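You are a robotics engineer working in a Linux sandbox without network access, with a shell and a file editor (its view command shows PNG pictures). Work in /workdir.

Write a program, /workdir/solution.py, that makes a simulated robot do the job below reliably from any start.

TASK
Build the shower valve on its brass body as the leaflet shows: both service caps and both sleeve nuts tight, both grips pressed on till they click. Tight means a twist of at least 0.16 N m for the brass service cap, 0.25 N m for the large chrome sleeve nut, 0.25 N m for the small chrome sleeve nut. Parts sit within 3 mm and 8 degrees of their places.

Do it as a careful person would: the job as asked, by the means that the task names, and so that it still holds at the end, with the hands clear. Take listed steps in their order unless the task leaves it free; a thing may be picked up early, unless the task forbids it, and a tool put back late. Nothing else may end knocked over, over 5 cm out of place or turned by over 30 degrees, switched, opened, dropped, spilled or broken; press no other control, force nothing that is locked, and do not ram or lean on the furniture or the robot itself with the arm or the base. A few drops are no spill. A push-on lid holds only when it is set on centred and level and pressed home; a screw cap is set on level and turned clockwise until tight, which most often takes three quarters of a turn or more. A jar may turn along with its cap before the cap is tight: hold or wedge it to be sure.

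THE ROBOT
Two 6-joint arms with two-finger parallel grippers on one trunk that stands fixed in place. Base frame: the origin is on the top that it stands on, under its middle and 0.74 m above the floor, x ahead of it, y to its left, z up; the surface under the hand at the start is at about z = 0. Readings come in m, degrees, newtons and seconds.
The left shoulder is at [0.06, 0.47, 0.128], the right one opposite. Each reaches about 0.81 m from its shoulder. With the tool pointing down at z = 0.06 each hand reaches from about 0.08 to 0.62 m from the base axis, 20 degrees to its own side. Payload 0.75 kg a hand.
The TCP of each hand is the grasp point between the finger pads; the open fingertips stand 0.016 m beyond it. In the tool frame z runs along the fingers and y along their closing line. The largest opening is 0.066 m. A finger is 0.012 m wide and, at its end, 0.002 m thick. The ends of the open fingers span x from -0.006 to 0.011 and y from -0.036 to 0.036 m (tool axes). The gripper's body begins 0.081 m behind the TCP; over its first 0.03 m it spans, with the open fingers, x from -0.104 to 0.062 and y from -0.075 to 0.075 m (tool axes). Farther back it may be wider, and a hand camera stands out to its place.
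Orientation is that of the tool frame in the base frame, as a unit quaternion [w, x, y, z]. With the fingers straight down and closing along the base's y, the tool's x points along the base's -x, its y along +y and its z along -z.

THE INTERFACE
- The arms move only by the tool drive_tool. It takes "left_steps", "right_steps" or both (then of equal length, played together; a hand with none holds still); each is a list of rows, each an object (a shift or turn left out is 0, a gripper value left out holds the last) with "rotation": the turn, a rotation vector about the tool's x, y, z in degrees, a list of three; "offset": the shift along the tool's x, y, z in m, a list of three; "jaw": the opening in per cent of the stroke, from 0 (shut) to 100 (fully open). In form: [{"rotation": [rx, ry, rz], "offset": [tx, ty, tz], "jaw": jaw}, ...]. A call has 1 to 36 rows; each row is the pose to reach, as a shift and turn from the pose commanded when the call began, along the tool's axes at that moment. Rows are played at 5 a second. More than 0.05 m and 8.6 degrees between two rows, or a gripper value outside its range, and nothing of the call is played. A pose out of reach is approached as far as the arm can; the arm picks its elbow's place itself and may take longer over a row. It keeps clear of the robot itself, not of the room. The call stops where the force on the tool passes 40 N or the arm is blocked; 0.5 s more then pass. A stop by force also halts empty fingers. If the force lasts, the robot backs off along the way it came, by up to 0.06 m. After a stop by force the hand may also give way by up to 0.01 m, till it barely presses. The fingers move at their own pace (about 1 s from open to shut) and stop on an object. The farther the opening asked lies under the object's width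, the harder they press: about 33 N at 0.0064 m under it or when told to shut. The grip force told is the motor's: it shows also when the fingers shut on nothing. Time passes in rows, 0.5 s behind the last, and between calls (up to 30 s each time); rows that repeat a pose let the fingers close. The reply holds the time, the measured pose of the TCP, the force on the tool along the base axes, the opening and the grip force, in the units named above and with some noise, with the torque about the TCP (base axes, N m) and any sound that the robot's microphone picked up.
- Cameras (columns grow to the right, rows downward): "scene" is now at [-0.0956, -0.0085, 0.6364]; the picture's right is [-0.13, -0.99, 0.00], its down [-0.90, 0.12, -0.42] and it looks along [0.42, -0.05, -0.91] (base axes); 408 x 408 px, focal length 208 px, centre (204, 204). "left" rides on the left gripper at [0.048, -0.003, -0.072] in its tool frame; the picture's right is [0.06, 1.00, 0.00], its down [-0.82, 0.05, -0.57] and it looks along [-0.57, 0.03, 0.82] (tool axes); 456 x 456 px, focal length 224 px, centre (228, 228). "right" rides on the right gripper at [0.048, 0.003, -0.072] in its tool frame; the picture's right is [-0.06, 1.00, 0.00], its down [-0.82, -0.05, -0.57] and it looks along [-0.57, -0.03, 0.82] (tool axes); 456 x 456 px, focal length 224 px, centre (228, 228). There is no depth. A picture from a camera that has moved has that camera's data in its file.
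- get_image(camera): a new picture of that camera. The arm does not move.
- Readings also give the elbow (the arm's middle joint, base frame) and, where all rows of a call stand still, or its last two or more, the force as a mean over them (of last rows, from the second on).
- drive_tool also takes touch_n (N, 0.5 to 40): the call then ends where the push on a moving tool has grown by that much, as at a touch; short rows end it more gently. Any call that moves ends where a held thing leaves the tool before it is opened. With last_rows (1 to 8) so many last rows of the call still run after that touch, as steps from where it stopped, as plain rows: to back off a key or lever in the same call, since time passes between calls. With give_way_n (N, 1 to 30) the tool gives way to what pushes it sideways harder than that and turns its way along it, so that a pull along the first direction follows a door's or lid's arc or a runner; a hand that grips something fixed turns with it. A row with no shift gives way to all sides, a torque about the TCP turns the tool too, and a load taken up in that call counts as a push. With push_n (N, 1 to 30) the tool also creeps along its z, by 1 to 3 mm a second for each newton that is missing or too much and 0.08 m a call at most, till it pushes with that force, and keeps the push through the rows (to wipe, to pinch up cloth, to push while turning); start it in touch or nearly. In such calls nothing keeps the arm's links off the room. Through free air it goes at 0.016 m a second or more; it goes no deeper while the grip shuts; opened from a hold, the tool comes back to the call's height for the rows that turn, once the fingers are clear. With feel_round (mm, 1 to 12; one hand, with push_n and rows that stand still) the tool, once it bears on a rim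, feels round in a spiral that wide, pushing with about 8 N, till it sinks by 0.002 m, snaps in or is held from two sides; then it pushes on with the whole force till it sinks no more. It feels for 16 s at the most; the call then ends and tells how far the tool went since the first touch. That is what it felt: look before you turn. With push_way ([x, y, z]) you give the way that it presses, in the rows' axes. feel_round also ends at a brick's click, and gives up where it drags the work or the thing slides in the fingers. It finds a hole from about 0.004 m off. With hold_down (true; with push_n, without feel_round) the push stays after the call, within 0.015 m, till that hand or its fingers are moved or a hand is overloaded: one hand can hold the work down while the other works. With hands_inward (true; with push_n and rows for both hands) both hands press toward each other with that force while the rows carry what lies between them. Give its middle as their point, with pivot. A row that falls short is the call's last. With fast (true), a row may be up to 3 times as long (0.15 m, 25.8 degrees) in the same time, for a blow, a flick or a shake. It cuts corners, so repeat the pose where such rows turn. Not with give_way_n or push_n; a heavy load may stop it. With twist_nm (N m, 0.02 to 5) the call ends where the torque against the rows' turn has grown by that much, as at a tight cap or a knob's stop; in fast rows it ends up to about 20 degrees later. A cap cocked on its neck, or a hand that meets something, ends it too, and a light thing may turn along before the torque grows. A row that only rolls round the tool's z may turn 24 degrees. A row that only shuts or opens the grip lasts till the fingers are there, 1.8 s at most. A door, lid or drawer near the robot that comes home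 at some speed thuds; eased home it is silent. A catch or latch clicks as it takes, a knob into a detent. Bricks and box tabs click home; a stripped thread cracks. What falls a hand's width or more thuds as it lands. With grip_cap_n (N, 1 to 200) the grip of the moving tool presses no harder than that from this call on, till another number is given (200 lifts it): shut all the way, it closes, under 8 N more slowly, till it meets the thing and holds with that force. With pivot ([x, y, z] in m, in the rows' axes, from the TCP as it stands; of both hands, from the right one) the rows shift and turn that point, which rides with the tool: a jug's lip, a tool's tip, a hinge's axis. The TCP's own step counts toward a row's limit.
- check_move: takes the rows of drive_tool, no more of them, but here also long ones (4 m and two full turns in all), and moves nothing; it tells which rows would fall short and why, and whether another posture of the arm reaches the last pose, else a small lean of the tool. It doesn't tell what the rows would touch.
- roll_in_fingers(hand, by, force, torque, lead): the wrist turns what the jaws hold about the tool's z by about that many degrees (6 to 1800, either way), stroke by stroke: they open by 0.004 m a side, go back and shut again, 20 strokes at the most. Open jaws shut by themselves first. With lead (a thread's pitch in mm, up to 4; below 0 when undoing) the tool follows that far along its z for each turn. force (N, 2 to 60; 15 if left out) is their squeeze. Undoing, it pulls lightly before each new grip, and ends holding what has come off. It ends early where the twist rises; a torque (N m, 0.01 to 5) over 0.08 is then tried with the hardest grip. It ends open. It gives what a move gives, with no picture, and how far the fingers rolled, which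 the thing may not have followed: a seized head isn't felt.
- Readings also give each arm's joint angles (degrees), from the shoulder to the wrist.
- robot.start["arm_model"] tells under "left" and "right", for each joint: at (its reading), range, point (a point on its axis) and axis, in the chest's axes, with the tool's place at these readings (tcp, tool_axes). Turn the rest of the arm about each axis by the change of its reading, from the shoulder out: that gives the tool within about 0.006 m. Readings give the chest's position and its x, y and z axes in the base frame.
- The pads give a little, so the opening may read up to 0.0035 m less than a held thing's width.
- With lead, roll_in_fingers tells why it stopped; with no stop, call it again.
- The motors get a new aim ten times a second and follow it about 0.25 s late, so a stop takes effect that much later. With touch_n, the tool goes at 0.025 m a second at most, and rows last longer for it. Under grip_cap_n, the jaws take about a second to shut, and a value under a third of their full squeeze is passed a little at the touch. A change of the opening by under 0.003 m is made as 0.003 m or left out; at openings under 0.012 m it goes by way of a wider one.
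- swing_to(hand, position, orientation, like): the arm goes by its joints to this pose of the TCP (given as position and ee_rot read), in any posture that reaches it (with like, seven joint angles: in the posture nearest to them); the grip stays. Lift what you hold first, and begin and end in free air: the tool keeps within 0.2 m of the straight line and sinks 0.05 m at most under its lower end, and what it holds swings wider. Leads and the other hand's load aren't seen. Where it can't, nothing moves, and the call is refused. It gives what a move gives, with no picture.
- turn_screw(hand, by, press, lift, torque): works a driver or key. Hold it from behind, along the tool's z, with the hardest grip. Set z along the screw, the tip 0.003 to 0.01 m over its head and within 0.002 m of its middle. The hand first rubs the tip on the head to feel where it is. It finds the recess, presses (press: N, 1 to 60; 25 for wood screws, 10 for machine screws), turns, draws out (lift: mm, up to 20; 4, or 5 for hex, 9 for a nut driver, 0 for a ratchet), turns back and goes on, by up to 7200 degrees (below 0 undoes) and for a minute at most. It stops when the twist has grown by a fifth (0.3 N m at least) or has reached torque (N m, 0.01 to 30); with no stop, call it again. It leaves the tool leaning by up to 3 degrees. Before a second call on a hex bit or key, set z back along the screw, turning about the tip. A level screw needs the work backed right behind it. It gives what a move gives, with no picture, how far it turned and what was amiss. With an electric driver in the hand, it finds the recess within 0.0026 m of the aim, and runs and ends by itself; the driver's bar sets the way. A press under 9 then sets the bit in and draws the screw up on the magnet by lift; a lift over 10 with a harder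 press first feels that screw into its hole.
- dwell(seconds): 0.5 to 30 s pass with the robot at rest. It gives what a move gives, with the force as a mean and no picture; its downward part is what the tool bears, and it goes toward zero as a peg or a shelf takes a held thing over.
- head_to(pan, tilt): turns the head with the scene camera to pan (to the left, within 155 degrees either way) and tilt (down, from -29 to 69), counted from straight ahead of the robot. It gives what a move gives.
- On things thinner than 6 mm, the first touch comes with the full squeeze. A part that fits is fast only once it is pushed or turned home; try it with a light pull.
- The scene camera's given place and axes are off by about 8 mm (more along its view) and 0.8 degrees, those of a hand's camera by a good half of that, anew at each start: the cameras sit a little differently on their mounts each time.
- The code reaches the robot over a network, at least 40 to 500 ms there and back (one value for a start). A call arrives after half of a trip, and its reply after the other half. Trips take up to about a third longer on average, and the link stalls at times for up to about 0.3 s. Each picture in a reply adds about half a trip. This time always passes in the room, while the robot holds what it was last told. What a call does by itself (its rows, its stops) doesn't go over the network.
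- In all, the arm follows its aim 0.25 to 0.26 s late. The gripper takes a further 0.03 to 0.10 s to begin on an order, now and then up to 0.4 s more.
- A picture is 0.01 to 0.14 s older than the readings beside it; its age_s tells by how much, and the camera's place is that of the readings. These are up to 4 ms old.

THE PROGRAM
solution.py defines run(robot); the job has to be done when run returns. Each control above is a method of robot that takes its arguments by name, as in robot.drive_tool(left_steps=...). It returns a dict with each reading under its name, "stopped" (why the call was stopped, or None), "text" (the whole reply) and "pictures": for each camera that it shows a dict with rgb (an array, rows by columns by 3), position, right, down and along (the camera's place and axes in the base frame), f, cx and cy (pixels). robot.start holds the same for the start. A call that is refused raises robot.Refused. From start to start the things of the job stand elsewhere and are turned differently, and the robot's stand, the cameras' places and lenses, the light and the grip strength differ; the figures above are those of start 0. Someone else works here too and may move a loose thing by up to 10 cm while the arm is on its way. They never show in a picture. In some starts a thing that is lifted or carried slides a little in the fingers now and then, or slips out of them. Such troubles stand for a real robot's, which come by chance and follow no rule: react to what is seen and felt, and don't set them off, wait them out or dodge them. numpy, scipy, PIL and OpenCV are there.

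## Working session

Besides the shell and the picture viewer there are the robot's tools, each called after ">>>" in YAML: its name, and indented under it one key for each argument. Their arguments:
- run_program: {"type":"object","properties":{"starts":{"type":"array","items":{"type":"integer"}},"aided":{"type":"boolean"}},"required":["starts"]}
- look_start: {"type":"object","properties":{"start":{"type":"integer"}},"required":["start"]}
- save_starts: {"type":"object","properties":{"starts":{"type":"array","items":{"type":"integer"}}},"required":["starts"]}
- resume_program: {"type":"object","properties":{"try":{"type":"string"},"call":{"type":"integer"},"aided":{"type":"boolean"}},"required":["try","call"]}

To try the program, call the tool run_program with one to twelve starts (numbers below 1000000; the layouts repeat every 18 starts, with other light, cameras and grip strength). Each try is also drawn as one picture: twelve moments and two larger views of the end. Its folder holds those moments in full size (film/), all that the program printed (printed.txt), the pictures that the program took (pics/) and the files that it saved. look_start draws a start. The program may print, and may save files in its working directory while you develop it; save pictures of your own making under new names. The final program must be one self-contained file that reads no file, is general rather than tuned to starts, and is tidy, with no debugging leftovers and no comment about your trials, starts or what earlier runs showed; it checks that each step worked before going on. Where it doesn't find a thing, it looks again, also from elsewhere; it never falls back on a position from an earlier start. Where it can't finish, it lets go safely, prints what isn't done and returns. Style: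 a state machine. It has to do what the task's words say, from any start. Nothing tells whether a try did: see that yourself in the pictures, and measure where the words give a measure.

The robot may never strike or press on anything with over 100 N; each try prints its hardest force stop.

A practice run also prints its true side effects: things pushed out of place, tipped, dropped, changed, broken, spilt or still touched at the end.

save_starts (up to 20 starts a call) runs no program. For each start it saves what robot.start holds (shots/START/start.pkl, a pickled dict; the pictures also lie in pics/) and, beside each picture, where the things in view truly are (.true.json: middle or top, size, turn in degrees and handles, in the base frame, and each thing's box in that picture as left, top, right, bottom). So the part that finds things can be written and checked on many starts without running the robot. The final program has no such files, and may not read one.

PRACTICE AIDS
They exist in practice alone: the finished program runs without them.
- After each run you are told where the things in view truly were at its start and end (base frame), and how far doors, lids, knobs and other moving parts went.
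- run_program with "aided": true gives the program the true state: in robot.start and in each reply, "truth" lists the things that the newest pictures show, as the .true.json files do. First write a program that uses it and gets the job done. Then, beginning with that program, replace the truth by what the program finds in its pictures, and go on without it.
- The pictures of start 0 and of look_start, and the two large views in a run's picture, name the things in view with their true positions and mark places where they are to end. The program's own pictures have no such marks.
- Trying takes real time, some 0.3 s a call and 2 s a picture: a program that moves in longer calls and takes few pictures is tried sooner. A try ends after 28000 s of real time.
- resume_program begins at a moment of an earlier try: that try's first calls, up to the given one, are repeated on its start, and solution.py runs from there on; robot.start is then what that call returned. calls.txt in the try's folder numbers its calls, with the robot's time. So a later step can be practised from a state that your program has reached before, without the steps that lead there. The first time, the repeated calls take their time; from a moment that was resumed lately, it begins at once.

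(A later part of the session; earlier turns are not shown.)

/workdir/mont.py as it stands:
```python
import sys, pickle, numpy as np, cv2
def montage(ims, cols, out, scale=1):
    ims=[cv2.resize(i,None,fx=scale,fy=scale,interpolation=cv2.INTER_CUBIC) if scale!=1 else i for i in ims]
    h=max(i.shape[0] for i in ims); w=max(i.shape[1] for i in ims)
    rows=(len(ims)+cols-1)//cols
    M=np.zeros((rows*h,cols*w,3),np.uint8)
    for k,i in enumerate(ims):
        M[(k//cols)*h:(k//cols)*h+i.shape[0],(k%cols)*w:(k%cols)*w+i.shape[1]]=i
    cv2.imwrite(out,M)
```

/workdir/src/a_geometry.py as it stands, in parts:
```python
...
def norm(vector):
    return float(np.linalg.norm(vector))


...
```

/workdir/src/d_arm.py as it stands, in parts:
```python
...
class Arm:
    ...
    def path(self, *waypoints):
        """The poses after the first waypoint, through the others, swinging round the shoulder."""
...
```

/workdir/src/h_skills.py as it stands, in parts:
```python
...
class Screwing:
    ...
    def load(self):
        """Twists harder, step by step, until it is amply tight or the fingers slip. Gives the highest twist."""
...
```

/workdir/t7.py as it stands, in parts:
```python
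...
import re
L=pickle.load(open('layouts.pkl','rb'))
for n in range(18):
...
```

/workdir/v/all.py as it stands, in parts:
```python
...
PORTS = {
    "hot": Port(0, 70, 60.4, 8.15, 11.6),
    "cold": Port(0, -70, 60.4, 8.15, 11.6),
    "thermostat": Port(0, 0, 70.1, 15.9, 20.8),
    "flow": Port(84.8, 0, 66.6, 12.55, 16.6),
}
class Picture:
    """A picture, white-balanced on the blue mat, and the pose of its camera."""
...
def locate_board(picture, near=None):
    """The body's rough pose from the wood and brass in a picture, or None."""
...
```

>>> run_program:
  starts: [200,201,202,203,204,205,206,207,208,209,210,211]
  aided: false

```text
start 200: the program ran to its end; ended at 1270 s after 678 calls; force stops 0; side effects: none; picture: runs/029_start200/film.png
truly, at the start (base frame, m): mesh strainer middle [0.438, 0.126, 0.015], turned -104.0 degrees; green check valve middle [0.239, 0.133, 0.014], turned -54.0 degrees; green check valve middle [0.325, 0.417, 0.014], turned 136.0 degrees; thermostat cartridge middle [0.426, 0.055, 0.033], turned -178.0 degrees; flow cartridge middle [0.183, -0.332, 0.029], turned -46.0 degrees; red stop ring middle [0.315, 0.231, 0.005], turned 26.0 degrees; brass service cap middle [0.142, 0.272, 0.017], turned 62.0 degrees; brass service cap middle [0.474, 0.225, 0.017], turned -39.0 degrees; large chrome sleeve nut middle [0.3, -0.186, 0.011], turned -146.0 degrees; temperature grip middle [0.451, -0.306, 0.014], turned 159.0 degrees; small chrome sleeve nut middle [0.357, -0.309, 0.011], turned 145.0 degrees; flow grip middle [0.293, -0.387, 0.014], turned 9.0 degrees; check valve holder middle [0.22, 0.22, 0.007], turned -90.0 degrees; leaflet middle [0.605, -0.076, 0.133], turned -91.0 degrees
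truly, at the end (base frame, m): thermostat cartridge middle [0.255, 0.0, 0.076], turned 165.0 degrees; flow cartridge middle [0.34, 0.0, 0.072], turned -38.0 degrees; red stop ring middle [0.255, 0.0, 0.085], turned 4.0 degrees; brass service cap middle [0.255, -0.07, 0.069], turned 73.0 degrees; brass service cap middle [0.255, 0.07, 0.069], turned -63.0 degrees; large chrome sleeve nut middle [0.255, 0.0, 0.069], turned -129.0 degrees; temperature grip middle [0.255, 0.0, 0.104], turned -156.0 degrees; small chrome sleeve nut middle [0.34, 0.0, 0.065], turned 177.0 degrees; flow grip middle [0.34, 0.0, 0.096], turned 48.0 degrees; check valve holder middle [0.22, 0.22, 0.007], turned -90.0 degrees
service cap: tight with 0.35 N m after 1089 degrees
service cap: tight with 0.33 N m after 1081 degrees
large nut: tight with 0.61 N m after 1090 degrees
small nut: tight with 0.52 N m after 1093 degrees
The valve is built.

start 201: the program ran to its end; ended at 1180 s after 677 calls; force stops 0; side effects: none; picture: runs/029_start201/film.png
truly, at the start (base frame, m): mesh strainer middle [0.266, 0.436, 0.015], turned 21.0 degrees; green check valve middle [0.427, 0.215, 0.014], turned -24.0 degrees; mesh strainer middle [0.333, 0.421, 0.015], turned 155.0 degrees; green check valve middle [0.435, 0.323, 0.014], turned -130.0 degrees; thermostat cartridge middle [0.368, -0.237, 0.033], turned -137.0 degrees; flow cartridge middle [0.468, -0.006, 0.029], turned -154.0 degrees; red stop ring middle [0.536, 0.331, 0.005], turned -124.0 degrees; brass service cap middle [0.392, 0.418, 0.017], turned 58.0 degrees; brass service cap middle [0.482, 0.212, 0.017], turned -23.0 degrees; large chrome sleeve nut middle [0.111, -0.237, 0.011], turned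 -93.0 degrees; temperature grip middle [0.376, -0.168, 0.014], turned -180.0 degrees; small chrome sleeve nut middle [0.236, -0.283, 0.011], turned -103.0 degrees; flow grip middle [0.523, -0.321, 0.014], turned 34.0 degrees; check valve holder middle [0.27, 0.27, 0.007], turned -90.0 degrees; leaflet middle [0.626, 0.03, 0.133], turned -90.0 degrees
truly, at the end (base frame, m): thermostat cartridge middle [0.305, 0.05, 0.076], turned -102.0 degrees; red stop ring middle [0.305, 0.049, 0.085], turned -172.0 degrees; brass service cap middle [0.305, 0.12, 0.069], turned 19.0 degrees; brass service cap middle [0.305, -0.02, 0.069], turned -41.0 degrees; large chrome sleeve nut middle [0.305, 0.05, 0.069], turned -101.0 degrees; temperature grip middle [0.305, 0.05, 0.104], turned -154.0 degrees; small chrome sleeve nut middle [0.39, 0.05, 0.065], turned -96.0 degrees; flow grip middle [0.39, 0.05, 0.096], turned 76.0 degrees; check valve holder middle [0.27, 0.27, 0.007], turned -90.0 degrees
service cap: tight with 0.35 N m after 1075 degrees
service cap: tight with 0.40 N m after 1074 degrees
large nut: tight with 0.54 N m after 1100 degrees
small nut: tight with 0.51 N m after 1074 degrees
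The valve is built.

start 202: the program ran to its end; ended at 1315 s after 707 calls; force stops 0; side effects: none; picture: runs/029_start202/film.png
truly, at the start (base frame, m): mesh strainer middle [0.505, 0.209, 0.015], turned -163.0 degrees; green check valve middle [0.238, 0.087, 0.014], turned 47.0 degrees; mesh strainer middle [0.51, 0.01, 0.015], turned 142.0 degrees; green check valve middle [0.336, 0.326, 0.014], turned 170.0 degrees; thermostat cartridge middle [0.155, -0.346, 0.033], turned 174.0 degrees; flow cartridge middle [0.327, -0.093, 0.029], turned -62.0 degrees; red stop ring middle [0.583, 0.343, 0.005], turned -2.0 degrees; brass service cap middle [0.132, 0.143, 0.017], turned 37.0 degrees; brass service cap middle [0.462, 0.199, 0.017], turned -173.0 degrees; large chrome sleeve nut middle [0.31, -0.174, 0.011], turned -45.0 degrees; temperature grip middle [0.415, -0.116, 0.014], turned -126.0 degrees; small chrome sleeve nut middle [0.487, -0.301, 0.011], turned -112.0 degrees; flow grip middle [0.092, 0.003, 0.014], turned -29.0 degrees; check valve holder middle [0.27, 0.27, 0.007], turned -90.0 degrees
truly, at the end (base frame, m): red stop ring middle [0.305, 0.05, 0.085], turned -46.0 degrees; brass service cap middle [0.305, -0.02, 0.069], turned 56.0 degrees; brass service cap middle [0.305, 0.12, 0.069], turned -172.0 degrees; large chrome sleeve nut middle [0.305, 0.05, 0.069], turned -31.0 degrees; temperature grip middle [0.305, 0.05, 0.104], turned -101.0 degrees; small chrome sleeve nut middle [0.39, 0.05, 0.065], turned -73.0 degrees; flow grip middle [0.39, 0.05, 0.096], turned 124.0 degrees; check valve holder middle [0.27, 0.27, 0.007], turned -90.0 degrees
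approach (strainer): it is not where it was
service cap: tight with 0.35 N m after 1088 degrees
service cap: tight with 0.35 N m after 1069 degrees
large nut: tight with 0.53 N m after 1092 degrees
small nut: tight with 0.50 N m after 1083 degrees
The valve is built.

start 203: the program ran to its end; ended at 1168 s after 660 calls; force stops 0; side effects: none; picture: runs/029_start203/film.png
truly, at the start (base frame, m): mesh strainer middle [-0.001, 0.153, 0.015], turned 56.0 degrees; green check valve middle [0.384, 0.269, 0.014], turned 156.0 degrees; mesh strainer middle [0.477, 0.274, 0.015], turned 112.0 degrees; green check valve middle [0.365, 0.225, 0.014], turned -34.0 degrees; thermostat cartridge middle [0.085, 0.048, 0.033], turned -85.0 degrees; flow cartridge middle [0.363, 0.018, 0.029], turned 47.0 degrees; red stop ring middle [0.182, 0.356, 0.005], turned -61.0 degrees; brass service cap middle [0.065, 0.253, 0.017], turned 126.0 degrees; brass service cap middle [0.228, 0.157, 0.017], turned -20.0 degrees; large chrome sleeve nut middle [0.356, -0.395, 0.011], turned -26.0 degrees; temperature grip middle [0.341, -0.182, 0.014], turned 29.0 degrees; small chrome sleeve nut middle [0.174, -0.199, 0.011], turned -55.0 degrees; flow grip middle [0.255, -0.3, 0.014], turned -86.0 degrees; leaflet middle [0.542, 0.02, 0.133], turned -90.0 degrees; check valve holder middle [0.17, 0.22, 0.007], turned -90.0 degrees
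truly, at the end (base frame, m): thermostat cartridge middle [0.205, 0.0, 0.076], turned -51.0 degrees; red stop ring middle [0.205, 0.0, 0.085], turned -87.0 degrees; brass service cap middle [0.205, -0.07, 0.069], turned 147.0 degrees; brass service cap middle [0.205, 0.07, 0.069], turned -21.0 degrees; large chrome sleeve nut middle [0.205, 0.0, 0.069], turned 19.0 degrees; temperature grip middle [0.205, 0.0, 0.104], turned 54.0 degrees; small chrome sleeve nut middle [0.29, 0.0, 0.065], turned -56.0 degrees; flow grip middle [0.29, 0.0, 0.096], turned -63.0 degrees; check valve holder middle [0.17, 0.22, 0.007], turned -90.0 degrees
service cap: tight with 0.38 N m after 1074 degrees
service cap: tight with 0.33 N m after 1074 degrees
large nut: tight with 0.51 N m after 1085 degrees
small nut: tight with 0.50 N m after 1091 degrees
The valve is built.

start 204: the program ran to its end; ended at 1593 s after 811 calls; force stops 0; side effects: none; picture: runs/029_start204/film.png
truly, at the start (base frame, m): mesh strainer middle [0.391, 0.271, 0.015], turned 72.0 degrees; green check valve middle [0.331, 0.247, 0.014], turned 176.0 degrees; thermostat cartridge middle [0.229, -0.215, 0.033], turned -171.0 degrees; flow cartridge middle [0.387, -0.134, 0.029], turned 175.0 degrees; red stop ring middle [0.344, -0.073, 0.005], turned -111.0 degrees; brass service cap middle [0.28, 0.42, 0.017], turned 12.0 degrees; brass service cap middle [0.478, 0.458, 0.017], turned -36.0 degrees; large chrome sleeve nut middle [0.358, -0.342, 0.011], turned 121.0 degrees; temperature grip middle [0.391, -0.211, 0.014], turned -45.0 degrees; small chrome sleeve nut middle [0.044, -0.096, 0.011], turned -51.0 degrees; flow grip middle [0.203, -0.368, 0.014],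 turned 88.0 degrees; leaflet middle [0.582, 0.059, 0.133], turned -89.0 degrees; check valve holder middle [0.22, 0.32, 0.007], turned -90.0 degrees
truly, at the end (base frame, m): red stop ring middle [0.255, 0.099, 0.085], turned -105.0 degrees; brass service cap middle [0.255, 0.03, 0.069], turned -47.0 degrees; brass service cap middle [0.255, 0.17, 0.069], turned -78.0 degrees; large chrome sleeve nut middle [0.255, 0.1, 0.069], turned -169.0 degrees; temperature grip middle [0.255, 0.099, 0.104], turned 18.0 degrees; small chrome sleeve nut middle [0.34, 0.1, 0.065], turned 120.0 degrees; flow grip middle [0.34, 0.1, 0.096], turned 157.0 degrees; check valve holder middle [0.22, 0.32, 0.007], turned -90.0 degrees
service cap: tight with 0.33 N m after 1083 degrees
service cap: tight with 0.34 N m after 1073 degrees
large nut: tight with 0.53 N m after 1107 degrees
small nut: tight with 0.51 N m after 1097 degrees
The valve is built.

start 205: the program ran to its end; ended at 1424 s after 747 calls; force stops 0; side effects: none; picture: runs/029_start205/film.png
truly, at the start (base frame, m): green check valve middle [0.32, 0.339, 0.014], turned -103.0 degrees; thermostat cartridge middle [0.41, -0.277, 0.033], turned 138.0 degrees; flow cartridge middle [0.201, -0.339, 0.029], turned 151.0 degrees; red stop ring middle [0.471, 0.003, 0.005], turned -92.0 degrees; brass service cap middle [0.416, 0.338, 0.017], turned -95.0 degrees; brass service cap middle [0.355, 0.238, 0.017], turned -163.0 degrees; large chrome sleeve nut middle [0.279, -0.117, 0.011], turned -154.0 degrees; temperature grip middle [0.352, -0.162, 0.014], turned -179.0 degrees; small chrome sleeve nut middle [0.179, -0.188, 0.011], turned 101.0 degrees; flow grip middle [0.552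, -0.387, 0.014], turned 3.0 degrees; check valve holder middle [0.27, 0.27, 0.007], turned -90.0 degrees; leaflet middle [0.649, 0.05, 0.133], turned -90.0 degrees
truly, at the end (base frame, m): thermostat cartridge middle [0.305, 0.05, 0.076], turned 170.0 degrees; red stop ring middle [0.305, 0.049, 0.085], turned -34.0 degrees; brass service cap middle [0.305, -0.02, 0.069], turned -128.0 degrees; brass service cap middle [0.305, 0.12, 0.069], turned -173.0 degrees; large chrome sleeve nut middle [0.305, 0.05, 0.069], turned -156.0 degrees; temperature grip middle [0.305, 0.05, 0.104], turned -162.0 degrees; small chrome sleeve nut middle [0.39, 0.05, 0.065], turned 100.0 degrees; flow grip middle [0.39, 0.05, 0.096], turned 36.0 degrees; check valve holder middle [0.27, 0.27, 0.007], turned -90.0 degrees
grasp (strainer): it is not where it was
service cap: tight with 0.33 N m after 1088 degrees
service cap: tight with 0.35 N m after 1070 degrees
large nut: tight with 0.64 N m after 1095 degrees
small nut: tight with 0.49 N m after 1087 degrees
The valve is built.

start 206: the program ran to its end; ended at 1403 s after 803 calls; force stops 0; side effects: none; picture: runs/029_start206/film.png
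truly, at the start (base frame, m): green check valve middle [0.469, 0.104, 0.014], turned 113.0 degrees; mesh strainer middle [0.449, 0.577, 0.015], turned -2.0 degrees; green check valve middle [0.312, -0.027, 0.014], turned -70.0 degrees; thermostat cartridge middle [0.166, -0.146, 0.033], turned 84.0 degrees; flow cartridge middle [0.306, -0.353, 0.029], turned -154.0 degrees; red stop ring middle [0.393, 0.317, 0.005], turned 160.0 degrees; brass service cap middle [0.29, 0.516, 0.017], turned -167.0 degrees; brass service cap middle [0.487, 0.508, 0.017], turned 140.0 degrees; large chrome sleeve nut middle [0.25, -0.067, 0.011], turned 83.0 degrees; temperature grip middle [0.485, -0.006, 0.014], turned -33.0 degrees; small chrome sleeve nut middle [0.378, -0.07, 0.011], turned -116.0 degrees; flow grip middle [0.338, -0.22, 0.014], turned 42.0 degrees; check valve holder middle [0.27, 0.37, 0.007], turned -90.0 degrees; leaflet middle [0.655, 0.121, 0.133], turned -92.0 degrees
truly, at the end (base frame, m): brass service cap middle [0.305, 0.08, 0.069], turned 141.0 degrees; brass service cap middle [0.305, 0.22, 0.069], turned 106.0 degrees; large chrome sleeve nut middle [0.305, 0.15, 0.069], turned 100.0 degrees; temperature grip middle [0.305, 0.15, 0.104], turned -41.0 degrees; small chrome sleeve nut middle [0.39, 0.15, 0.065], turned -51.0 degrees; flow grip middle [0.39, 0.149, 0.096], turned 121.0 degrees; check valve holder middle [0.27, 0.37, 0.007], turned -90.0 degrees
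service cap: tight with 0.33 N m after 1090 degrees
service cap: tight with 0.35 N m after 1076 degrees
grasp (flow cartridge): the fingers are 3 mm off
large nut: tight with 0.50 N m after 1089 degrees
small nut: tight with 0.52 N m after 1098 degrees
grasp (temperature grip): the left hand was stopped: stopped in row 6 (left hand): the held thing left the tool; the commanded pose is now the measured one
approach (flow grip): it is not where it was
The valve is built.

start 207: the program ran to its end; ended at 1396 s after 700 calls; force stops 0; side effects: none; picture: runs/029_start207/film.png
truly, at the start (base frame, m): mesh strainer middle [0.352, 0.505, 0.015], turned -28.0 degrees; green check valve middle [0.394, 0.365, 0.014], turned -40.0 degrees; mesh strainer middle [0.21, 0.338, 0.015], turned 153.0 degrees; thermostat cartridge middle [0.134, -0.169, 0.033], turned -65.0 degrees; flow cartridge middle [0.478, -0.002, 0.029], turned -167.0 degrees; red stop ring middle [0.369, 0.22, 0.005], turned 152.0 degrees; brass service cap middle [0.149, 0.207, 0.017], turned -1.0 degrees; brass service cap middle [0.438, 0.243, 0.017], turned 35.0 degrees; large chrome sleeve nut middle [0.443, -0.303, 0.011], turned -149.0 degrees; temperature grip middle [0.205, -0.414, 0.014], turned 50.0 degrees; small chrome sleeve nut middle [0.138, -0.303, 0.011], turned 51.0 degrees; flow grip middle [0.413, -0.151, 0.014], turned -92.0 degrees; check valve holder middle [0.27, 0.27, 0.007], turned -90.0 degrees; leaflet middle [0.646, 0.075, 0.133], turned -90.0 degrees
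truly, at the end (base frame, m): thermostat cartridge middle [0.305, 0.05, 0.076], turned -87.0 degrees; red stop ring middle [0.305, 0.05, 0.085], turned 135.0 degrees; brass service cap middle [0.305, 0.12, 0.069], turned 19.0 degrees; brass service cap middle [0.305, -0.02, 0.069], turned 20.0 degrees; large chrome sleeve nut middle [0.305, 0.05, 0.069], turned -123.0 degrees; temperature grip middle [0.305, 0.05, 0.104], turned -106.0 degrees; small chrome sleeve nut middle [0.39, 0.05, 0.065], turned 95.0 degrees; flow grip middle [0.39, 0.05, 0.096], turned -98.0 degrees; check valve holder middle [0.27, 0.27, 0.007], turned -90.0 degrees
service cap: tight with 0.33 N m after 1076 degrees
service cap: tight with 0.33 N m after 1073 degrees
large nut: tight with 0.60 N m after 1092 degrees
small nut: tight with 0.52 N m after 1093 degrees
The valve is built.

start 208: the program ran to its end; ended at 1396 s after 743 calls; force stops 0; side effects: none; picture: runs/029_start208/film.png
truly, at the start (base frame, m): mesh strainer middle [0.401, 0.241, 0.015], turned -83.0 degrees; green check valve middle [0.378, 0.094, 0.014], turned 98.0 degrees; thermostat cartridge middle [0.382, -0.251, 0.033], turned 7.0 degrees; flow cartridge middle [0.447, -0.187, 0.029], turned -175.0 degrees; red stop ring middle [0.453, 0.314, 0.005], turned 16.0 degrees; brass service cap middle [0.294, 0.278, 0.017], turned -107.0 degrees; brass service cap middle [0.307, 0.063, 0.017], turned 68.0 degrees; large chrome sleeve nut middle [0.324, -0.358, 0.011], turned -122.0 degrees; temperature grip middle [0.182, -0.103, 0.014], turned -161.0 degrees; small chrome sleeve nut middle [0.219, -0.286, 0.011], turned 91.0 degrees; flow grip middle [0.196, -0.351, 0.014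], turned -130.0 degrees; check valve holder middle [0.22, 0.12, 0.007], turned -90.0 degrees; leaflet middle [0.6, -0.025, 0.133], turned -93.0 degrees
truly, at the end (base frame, m): red stop ring middle [0.255, -0.1, 0.085], turned -72.0 degrees; brass service cap middle [0.255, -0.03, 0.069], turned -129.0 degrees; brass service cap middle [0.255, -0.17, 0.069], turned 41.0 degrees; large chrome sleeve nut middle [0.255, -0.1, 0.069], turned -87.0 degrees; temperature grip middle [0.255, -0.1, 0.104], turned -113.0 degrees; small chrome sleeve nut middle [0.34, -0.1, 0.065], turned 97.0 degrees; flow grip middle [0.34, -0.1, 0.096], turned -124.0 degrees; check valve holder middle [0.22, 0.12, 0.007], turned -90.0 degrees
grasp (strainer): it is not where it was
service cap: tight with 0.33 N m after 1074 degrees
service cap: tight with 0.33 N m after 1075 degrees
large nut: tight with 0.51 N m after 1087 degrees
small nut: tight with 0.57 N m after 1077 degrees
The valve is built.

start 209: the program ran to its end; ended at 1295 s after 718 calls; force stops 0; side effects: none; picture: runs/029_start209/film.png
truly, at the start (base frame, m): green check valve middle [0.216, -0.102, 0.014], turned 131.0 degrees; mesh strainer middle [0.243, 0.051, 0.015], turned 118.0 degrees; green check valve middle [0.182, 0.01, 0.014], turned -100.0 degrees; thermostat cartridge middle [0.387, -0.371, 0.033], turned 69.0 degrees; flow cartridge middle [0.478, -0.005, 0.029], turned -33.0 degrees; red stop ring middle [0.34, 0.231, 0.005], turned -133.0 degrees; brass service cap middle [0.206, 0.15, 0.017], turned -16.0 degrees; brass service cap middle [0.41, 0.292, 0.017], turned -154.0 degrees; large chrome sleeve nut middle [0.561, -0.161, 0.011], turned 125.0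 degrees; temperature grip middle [0.104, 0.018, 0.014], turned 17.0 degrees; small chrome sleeve nut middle [0.318, -0.14, 0.011], turned -90.0 degrees; flow grip middle [0.168, -0.302, 0.014], turned 4.0 degrees; check valve holder middle [0.27, 0.27, 0.007], turned -90.0 degrees; leaflet middle [0.64, 0.137, 0.133], turned -87.0 degrees
truly, at the end (base frame, m): red stop ring middle [0.305, 0.05, 0.085], turned -152.0 degrees; brass service cap middle [0.305, 0.12, 0.069], turned -9.0 degrees; brass service cap middle [0.305, -0.02, 0.069], turned 179.0 degrees; large chrome sleeve nut middle [0.305, 0.05, 0.069], turned 162.0 degrees; temperature grip middle [0.305, 0.05, 0.104], turned 83.0 degrees; small chrome sleeve nut middle [0.39, 0.05, 0.065], turned -99.0 degrees; flow grip middle [0.39, 0.05, 0.096], turned 53.0 degrees; check valve holder middle [0.27, 0.27, 0.007], turned -90.0 degrees
service cap: tight with 0.38 N m after 1074 degrees
service cap: tight with 0.36 N m after 1070 degrees
large nut: tight with 0.51 N m after 1107 degrees
small nut: tight with 0.55 N m after 1106 degrees
approach (flow grip): it is not where it was
The valve is built.

start 210: the program ran to its end; ended at 1236 s after 700 calls; force stops 0; side effects: none; picture: runs/029_start210/film.png
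truly, at the start (base frame, m): mesh strainer middle [0.41, 0.366, 0.015], turned 170.0 degrees; mesh strainer middle [0.32, 0.075, 0.015], turned -92.0 degrees; thermostat cartridge middle [0.183, -0.37, 0.033], turned 49.0 degrees; flow cartridge middle [0.187, -0.061, 0.029], turned 171.0 degrees; red stop ring middle [0.19, 0.272, 0.005], turned -93.0 degrees; brass service cap middle [0.374, 0.089, 0.017], turned -168.0 degrees; brass service cap middle [0.287, 0.365, 0.017], turned -81.0 degrees; large chrome sleeve nut middle [0.402, -0.215, 0.011], turned 51.0 degrees; temperature grip middle [0.366, -0.405, 0.014], turned -67.0 degrees; small chrome sleeve nut middle [0.473, -0.049, 0.011], turned 56.0 degrees; flow grip middle [0.289, -0.466, 0.014], turned -170.0 degrees; check valve holder middle [0.27, 0.17, 0.007], turned -90.0 degrees; leaflet middle [0.647, 0.039, 0.133], turned -92.0 degrees
truly, at the end (base frame, m): thermostat cartridge middle [0.305, -0.05, 0.076], turned 162.0 degrees; red stop ring middle [0.306, -0.05, 0.085], turned -100.0 degrees; brass service cap middle [0.305, -0.12, 0.069], turned 171.0 degrees; brass service cap middle [0.305, 0.02, 0.069], turned -105.0 degrees; large chrome sleeve nut middle [0.305, -0.05, 0.069], turned 70.0 degrees; temperature grip middle [0.305, -0.05, 0.104], turned -18.0 degrees; small chrome sleeve nut middle [0.39, -0.05, 0.065], turned 66.0 degrees; flow grip middle [0.39, -0.05, 0.096], turned -125.0 degrees; check valve holder middle [0.27, 0.17, 0.007], turned -90.0 degrees
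service cap: tight with 0.33 N m after 1073 degrees
put_down (service cap): the left hand was stopped: stopped in row 5 (left hand): the held thing left the tool; the commanded pose is now the measured one
service cap: tight with 0.33 N m after 1095 degrees
large nut: tight with 0.55 N m after 1085 degrees
small nut: tight with 0.56 N m after 1077 degrees
The valve is built.

start 211: the program ran to its end; ended at 1486 s after 726 calls; force stops 0; side effects: none; picture: runs/029_start211/film.png
truly, at the start (base frame, m): mesh strainer middle [0.353, -0.005, 0.015], turned 2.0 degrees; green check valve middle [0.155, 0.103, 0.014], turned -38.0 degrees; mesh strainer middle [0.134, 0.023, 0.015], turned -68.0 degrees; green check valve middle [0.362, 0.106, 0.014], turned 107.0 degrees; thermostat cartridge middle [0.296, -0.243, 0.033], turned -12.0 degrees; flow cartridge middle [0.338, -0.429, 0.029], turned -36.0 degrees; red stop ring middle [0.386, 0.167, 0.005], turned 146.0 degrees; brass service cap middle [0.276, 0.112, 0.017], turned 46.0 degrees; brass service cap middle [0.163, 0.311, 0.017], turned -26.0 degrees; large chrome sleeve nut middle [0.187, -0.241, 0.011], turned 178.0 degrees; temperature grip middle [0.074, -0.093, 0.014], turned 158.0 degrees; small chrome sleeve nut middle [0.219, -0.336, 0.011], turned 160.0 degrees; flow grip middle [0.369, -0.146, 0.014], turned 160.0 degrees; leaflet middle [0.555, -0.073, 0.133], turned -93.0 degrees; check valve holder middle [0.188, 0.153, 0.007], turned -99.0 degrees
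truly, at the end (base frame, m): thermostat cartridge middle [0.205, -0.05, 0.076], turned 11.0 degrees; flow cartridge middle [0.29, -0.05, 0.072], turned 23.0 degrees; red stop ring middle [0.205, -0.05, 0.085], turned 123.0 degrees; brass service cap middle [0.205, -0.12, 0.069], turned 46.0 degrees; brass service cap middle [0.205, 0.02, 0.069], turned -30.0 degrees; large chrome sleeve nut middle [0.205, -0.05, 0.069], turned -177.0 degrees; temperature grip middle [0.205, -0.05, 0.104], turned -127.0 degrees; small chrome sleeve nut middle [0.29, -0.05, 0.065], turned 9.0 degrees; flow grip middle [0.29, -0.05, 0.096], turned -146.0 degrees; check valve holder middle [0.188, 0.153, 0.007], turned -99.0 degrees
service cap: tight with 0.34 N m after 1079 degrees
service cap: tight with 0.34 N m after 1082 degrees
large nut: tight with 0.61 N m after 1098 degrees
grasp (small nut): it is not where it was
small nut: tight with 0.54 N m after 1082 degrees
The valve is built.
```

```bash
cd /workdir; ls runs/029_start200 runs/029_start200/pics | head -30; cat runs/029_start200/pics/$(ls runs/029_start200/pics | sed -n 41p); ls runs/029_start200/pics | wc -l; head -5 runs/029_start200/calls.txt
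```

```text
runs/029_start200:
calls.txt
film
film.png
pics
printed.txt
solution.py

runs/029_start200/pics:
000_left.json
000_left.png
000_right.json
000_right.png
000_scene.json
000_scene.png
005_scene.json
005_scene.png
008_left.json
008_left.png
010_left.json
010_left.png
013_left.json
013_left.png
016_left.json
016_left.png
018_left.json
018_left.png
022_left.json
022_left.png
024_left.json
{"position": [0.4532, -0.1854, 0.2787], "right": [-0.8124, -0.5594, 0.1645], "down": [-0.1312, 0.4501, 0.8832], "along": [-0.5682, 0.6959, -0.4391], "f": 224.1, "cx": 228.0, "cy": 228.0, "age_s": 0.104}184
1 3.1 s drive_tool
2 6.4 s drive_tool
3 7.7 s head_to
4 7.9 s get_image
5 13.8 s drive_tool
```

View /workdir/runs/029_start206/film.png

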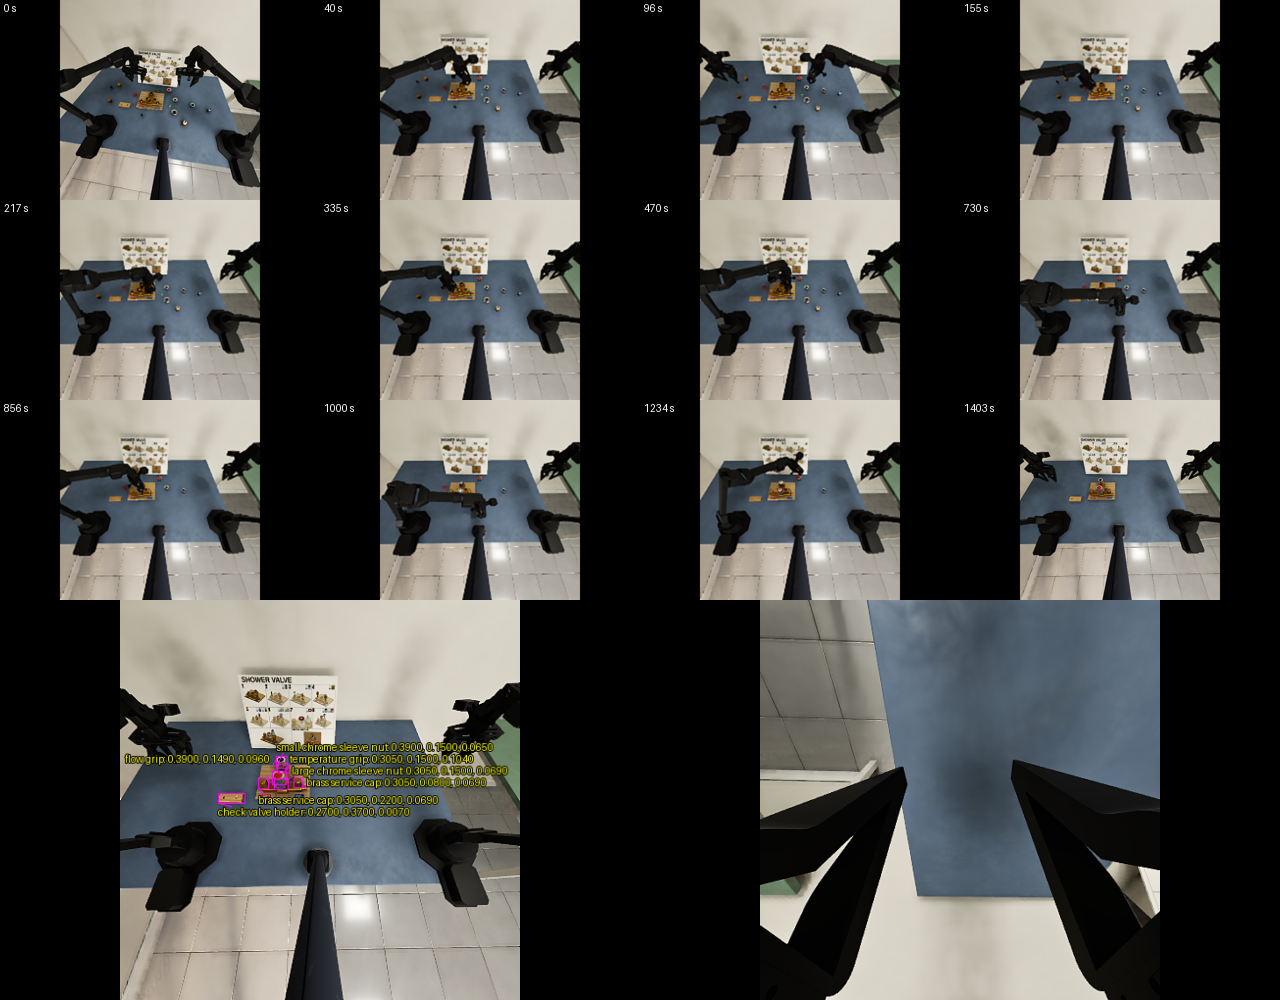

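```bash
cd /workdir; cat > hid.py <<'E'
# the program's own pictures of the hidden parts, just after each was let go: RUNGLOB
from lib import *
import json
L=pickle.load(open('layouts.pkl','rb'))
ims=[]
for run in sorted(glob.glob('runs/'+sys.argv[1])):
    sp=Picture(dict(json.load(open(run+'/pics/000_scene.json')),rgb=cv2.imread(run+'/pics/000_scene.png')[...,::-1]))
    f=sorted(glob.glob(run+'/pics/*_scene.json'))[1]
    b=locate_board(Picture(dict(json.load(open(f)),rgb=cv2.imread(f[:-4]+'png')[...,::-1])))[:3,3]
    b=np.r_[np.round((b[:2]-[0.005,0])/0.05)*0.05+[0.005,0],0]
    seq={n:[] for n in PORTS}
    for f in sorted(glob.glob(run+'/pics/*t.json'),key=lambda f:int(os.path.basename(f).split('_')[0])):
        d=json.load(open(f)); c=np.array(d['position']); tip=c+0.11*np.array(d['along'])
        n=min(PORTS,key=lambda n:norm((tip-b-PORTS[n].place)[:2]))
        if norm((tip-b-PORTS[n].place)[:2])<0.05 and 0.06<tip[2]<0.17: seq[n].append(f)
    for n,i in (('hot',1),('cold',1),('hot',3),('cold',3),('thermostat',3),('flow',3)):
        f=seq[n][i]; im=cv2.imread(f[:-4]+'png')[150:330,138:318]; im=np.ascontiguousarray(cv2.convertScaleAbs(cv2.resize(im,(130,130)),alpha=1.4)[::-1,::-1])
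        cv2.putText(im,f'{run[-3:]} {n[:4]}',(2,10),0,0.38,(0,255,255)); ims.append(im)
montage(ims,12,'v/a.png')
E
python3 hid.py '029_*'
```

```text
(no output)
```

View /workdir/v/a.png

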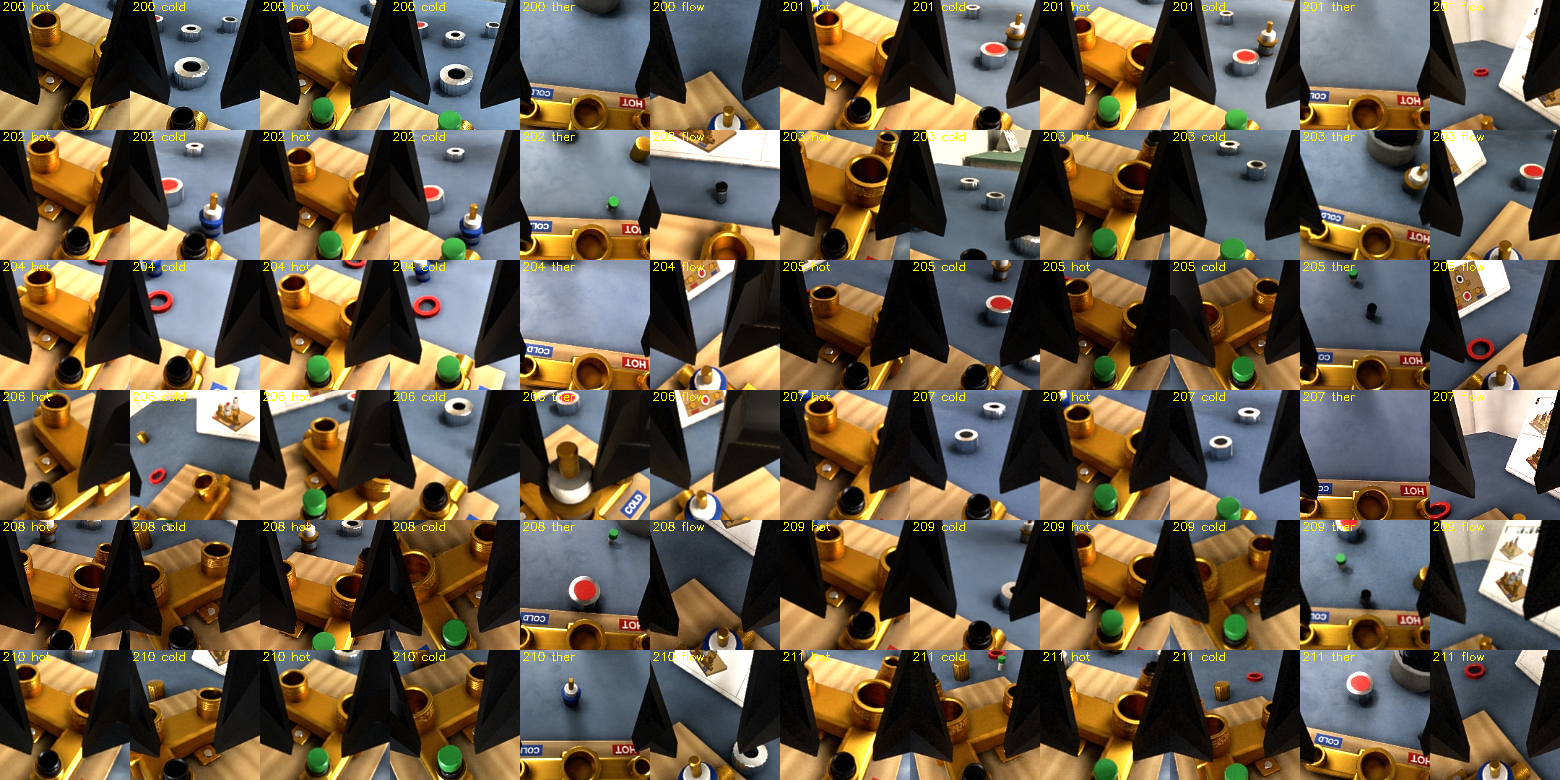

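```bash
cd /workdir && cat hid.py && ls && cmp solution.py bak/solution_029.py && echo same
```

```text
# the program's own pictures of the hidden parts, just after each was let go: RUNGLOB
from lib import *
import json
L=pickle.load(open('layouts.pkl','rb'))
ims=[]
for run in sorted(glob.glob('runs/'+sys.argv[1])):
    sp=Picture(dict(json.load(open(run+'/pics/000_scene.json')),rgb=cv2.imread(run+'/pics/000_scene.png')[...,::-1]))
    f=sorted(glob.glob(run+'/pics/*_scene.json'))[1]
    b=locate_board(Picture(dict(json.load(open(f)),rgb=cv2.imread(f[:-4]+'png')[...,::-1])))[:3,3]
    b=np.r_[np.round((b[:2]-[0.005,0])/0.05)*0.05+[0.005,0],0]
    seq={n:[] for n in PORTS}
    for f in sorted(glob.glob(run+'/pics/*t.json'),key=lambda f:int(os.path.basename(f).split('_')[0])):
        d=json.load(open(f)); c=np.array(d['position']); tip=c+0.11*np.array(d['along'])
        n=min(PORTS,key=lambda n:norm((tip-b-PORTS[n].place)[:2]))
        if norm((tip-b-PORTS[n].place)[:2])<0.05 and 0.06<tip[2]<0.17: seq[n].append(f)
    for n,i in (('hot',1),('cold',1),('hot',3),('cold',3),('thermostat',3),('flow',3)):
        f=seq[n][i]; im=cv2.imread(f[:-4]+'png')[150:330,138:318]; im=np.ascontiguousarray(cv2.convertScaleAbs(cv2.resize(im,(130,130)),alpha=1.4)[::-1,::-1])
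        cv2.putText(im,f'{run[-3:]} {n[:4]}',(2,10),0,0.38,(0,255,255)); ims.append(im)
montage(ims,12,'v/a.png')
__pycache__
ba.pkl
ba.py
bak
cal.py
cal2.py
cv.py
ed.py
ev.sh
fing.py
fr.py
hid.py
kin.py
layouts.pkl
lib.py
lib0.py
mk.sh
mkfinal.sh
mont.py
mv.py
mv2.py
mv3.py
old_d_arm.py
pics
plot.py
ports.py
pv.py
runs
s2.py
shots
solution.py
src
st.py
start0
t1.py
t10.py
t11.py
t12.py
t13.py
t14.py
t15.py
t16.py
t17.py
t18.py
t19.py
t2.py
t20.py
t21.py
t22.py
t23.py
t24.py
t25.py
t26.py
t27.py
t28.py
t29.py
t3.py
t30.py
t31.py
t32.py
t33.py
t34.py
t35.py
t36.py
t37.py
t38.py
t39.py
t4.py
t40.py
t41.py
t42.py
t43.py
t44.py
t45.py
t5.py
t6.py
t7.py
t8.py
t9.py
tt.py
unused.py
v
same
```

```bash
cd /workdir && ls -d */ | head -30; ls -d tries/029* runs/029* 2>/dev/null | head -20
```

```text
__pycache__/
bak/
pics/
runs/
shots/
src/
start0/
v/
runs/029_start200
runs/029_start201
runs/029_start202
runs/029_start203
runs/029_start204
runs/029_start205
runs/029_start206
runs/029_start207
runs/029_start208
runs/029_start209
runs/029_start210
runs/029_start211
```

```bash
cd /workdir && ls runs/029_start200 && ls runs/029_start200/pics | head -20 && ls runs/029_start200/pics | wc -l && cat runs/029_start200/printed.txt | head -80 && head -20 runs/029_start200/calls.txt | cut -c1-200
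```

```text
calls.txt
film
film.png
pics
printed.txt
solution.py
000_left.json
000_left.png
000_right.json
000_right.png
000_scene.json
000_scene.png
005_scene.json
005_scene.png
008_left.json
008_left.png
010_left.json
010_left.png
013_left.json
013_left.png
016_left.json
016_left.png
018_left.json
018_left.png
022_left.json
022_left.png
184
service cap: tight with 0.35 N m after 1089 degrees
service cap: tight with 0.33 N m after 1081 degrees
large nut: tight with 0.61 N m after 1090 degrees
small nut: tight with 0.52 N m after 1093 degrees
The valve is built.
1 3.1 s drive_tool
2 6.4 s drive_tool
3 7.7 s head_to
4 7.9 s get_image
5 13.8 s drive_tool
6 14.1 s get_image
7 18.0 s drive_tool
8 18.2 s get_image
9 21.6 s drive_tool
10 21.8 s get_image
11 27.0 s drive_tool
12 27.2 s get_image
13 31.9 s drive_tool
14 32.1 s get_image
15 38.0 s drive_tool
16 38.3 s get_image
17 42.2 s drive_tool
18 42.4 s get_image
19 45.9 s drive_tool
20 46.1 s get_image
```

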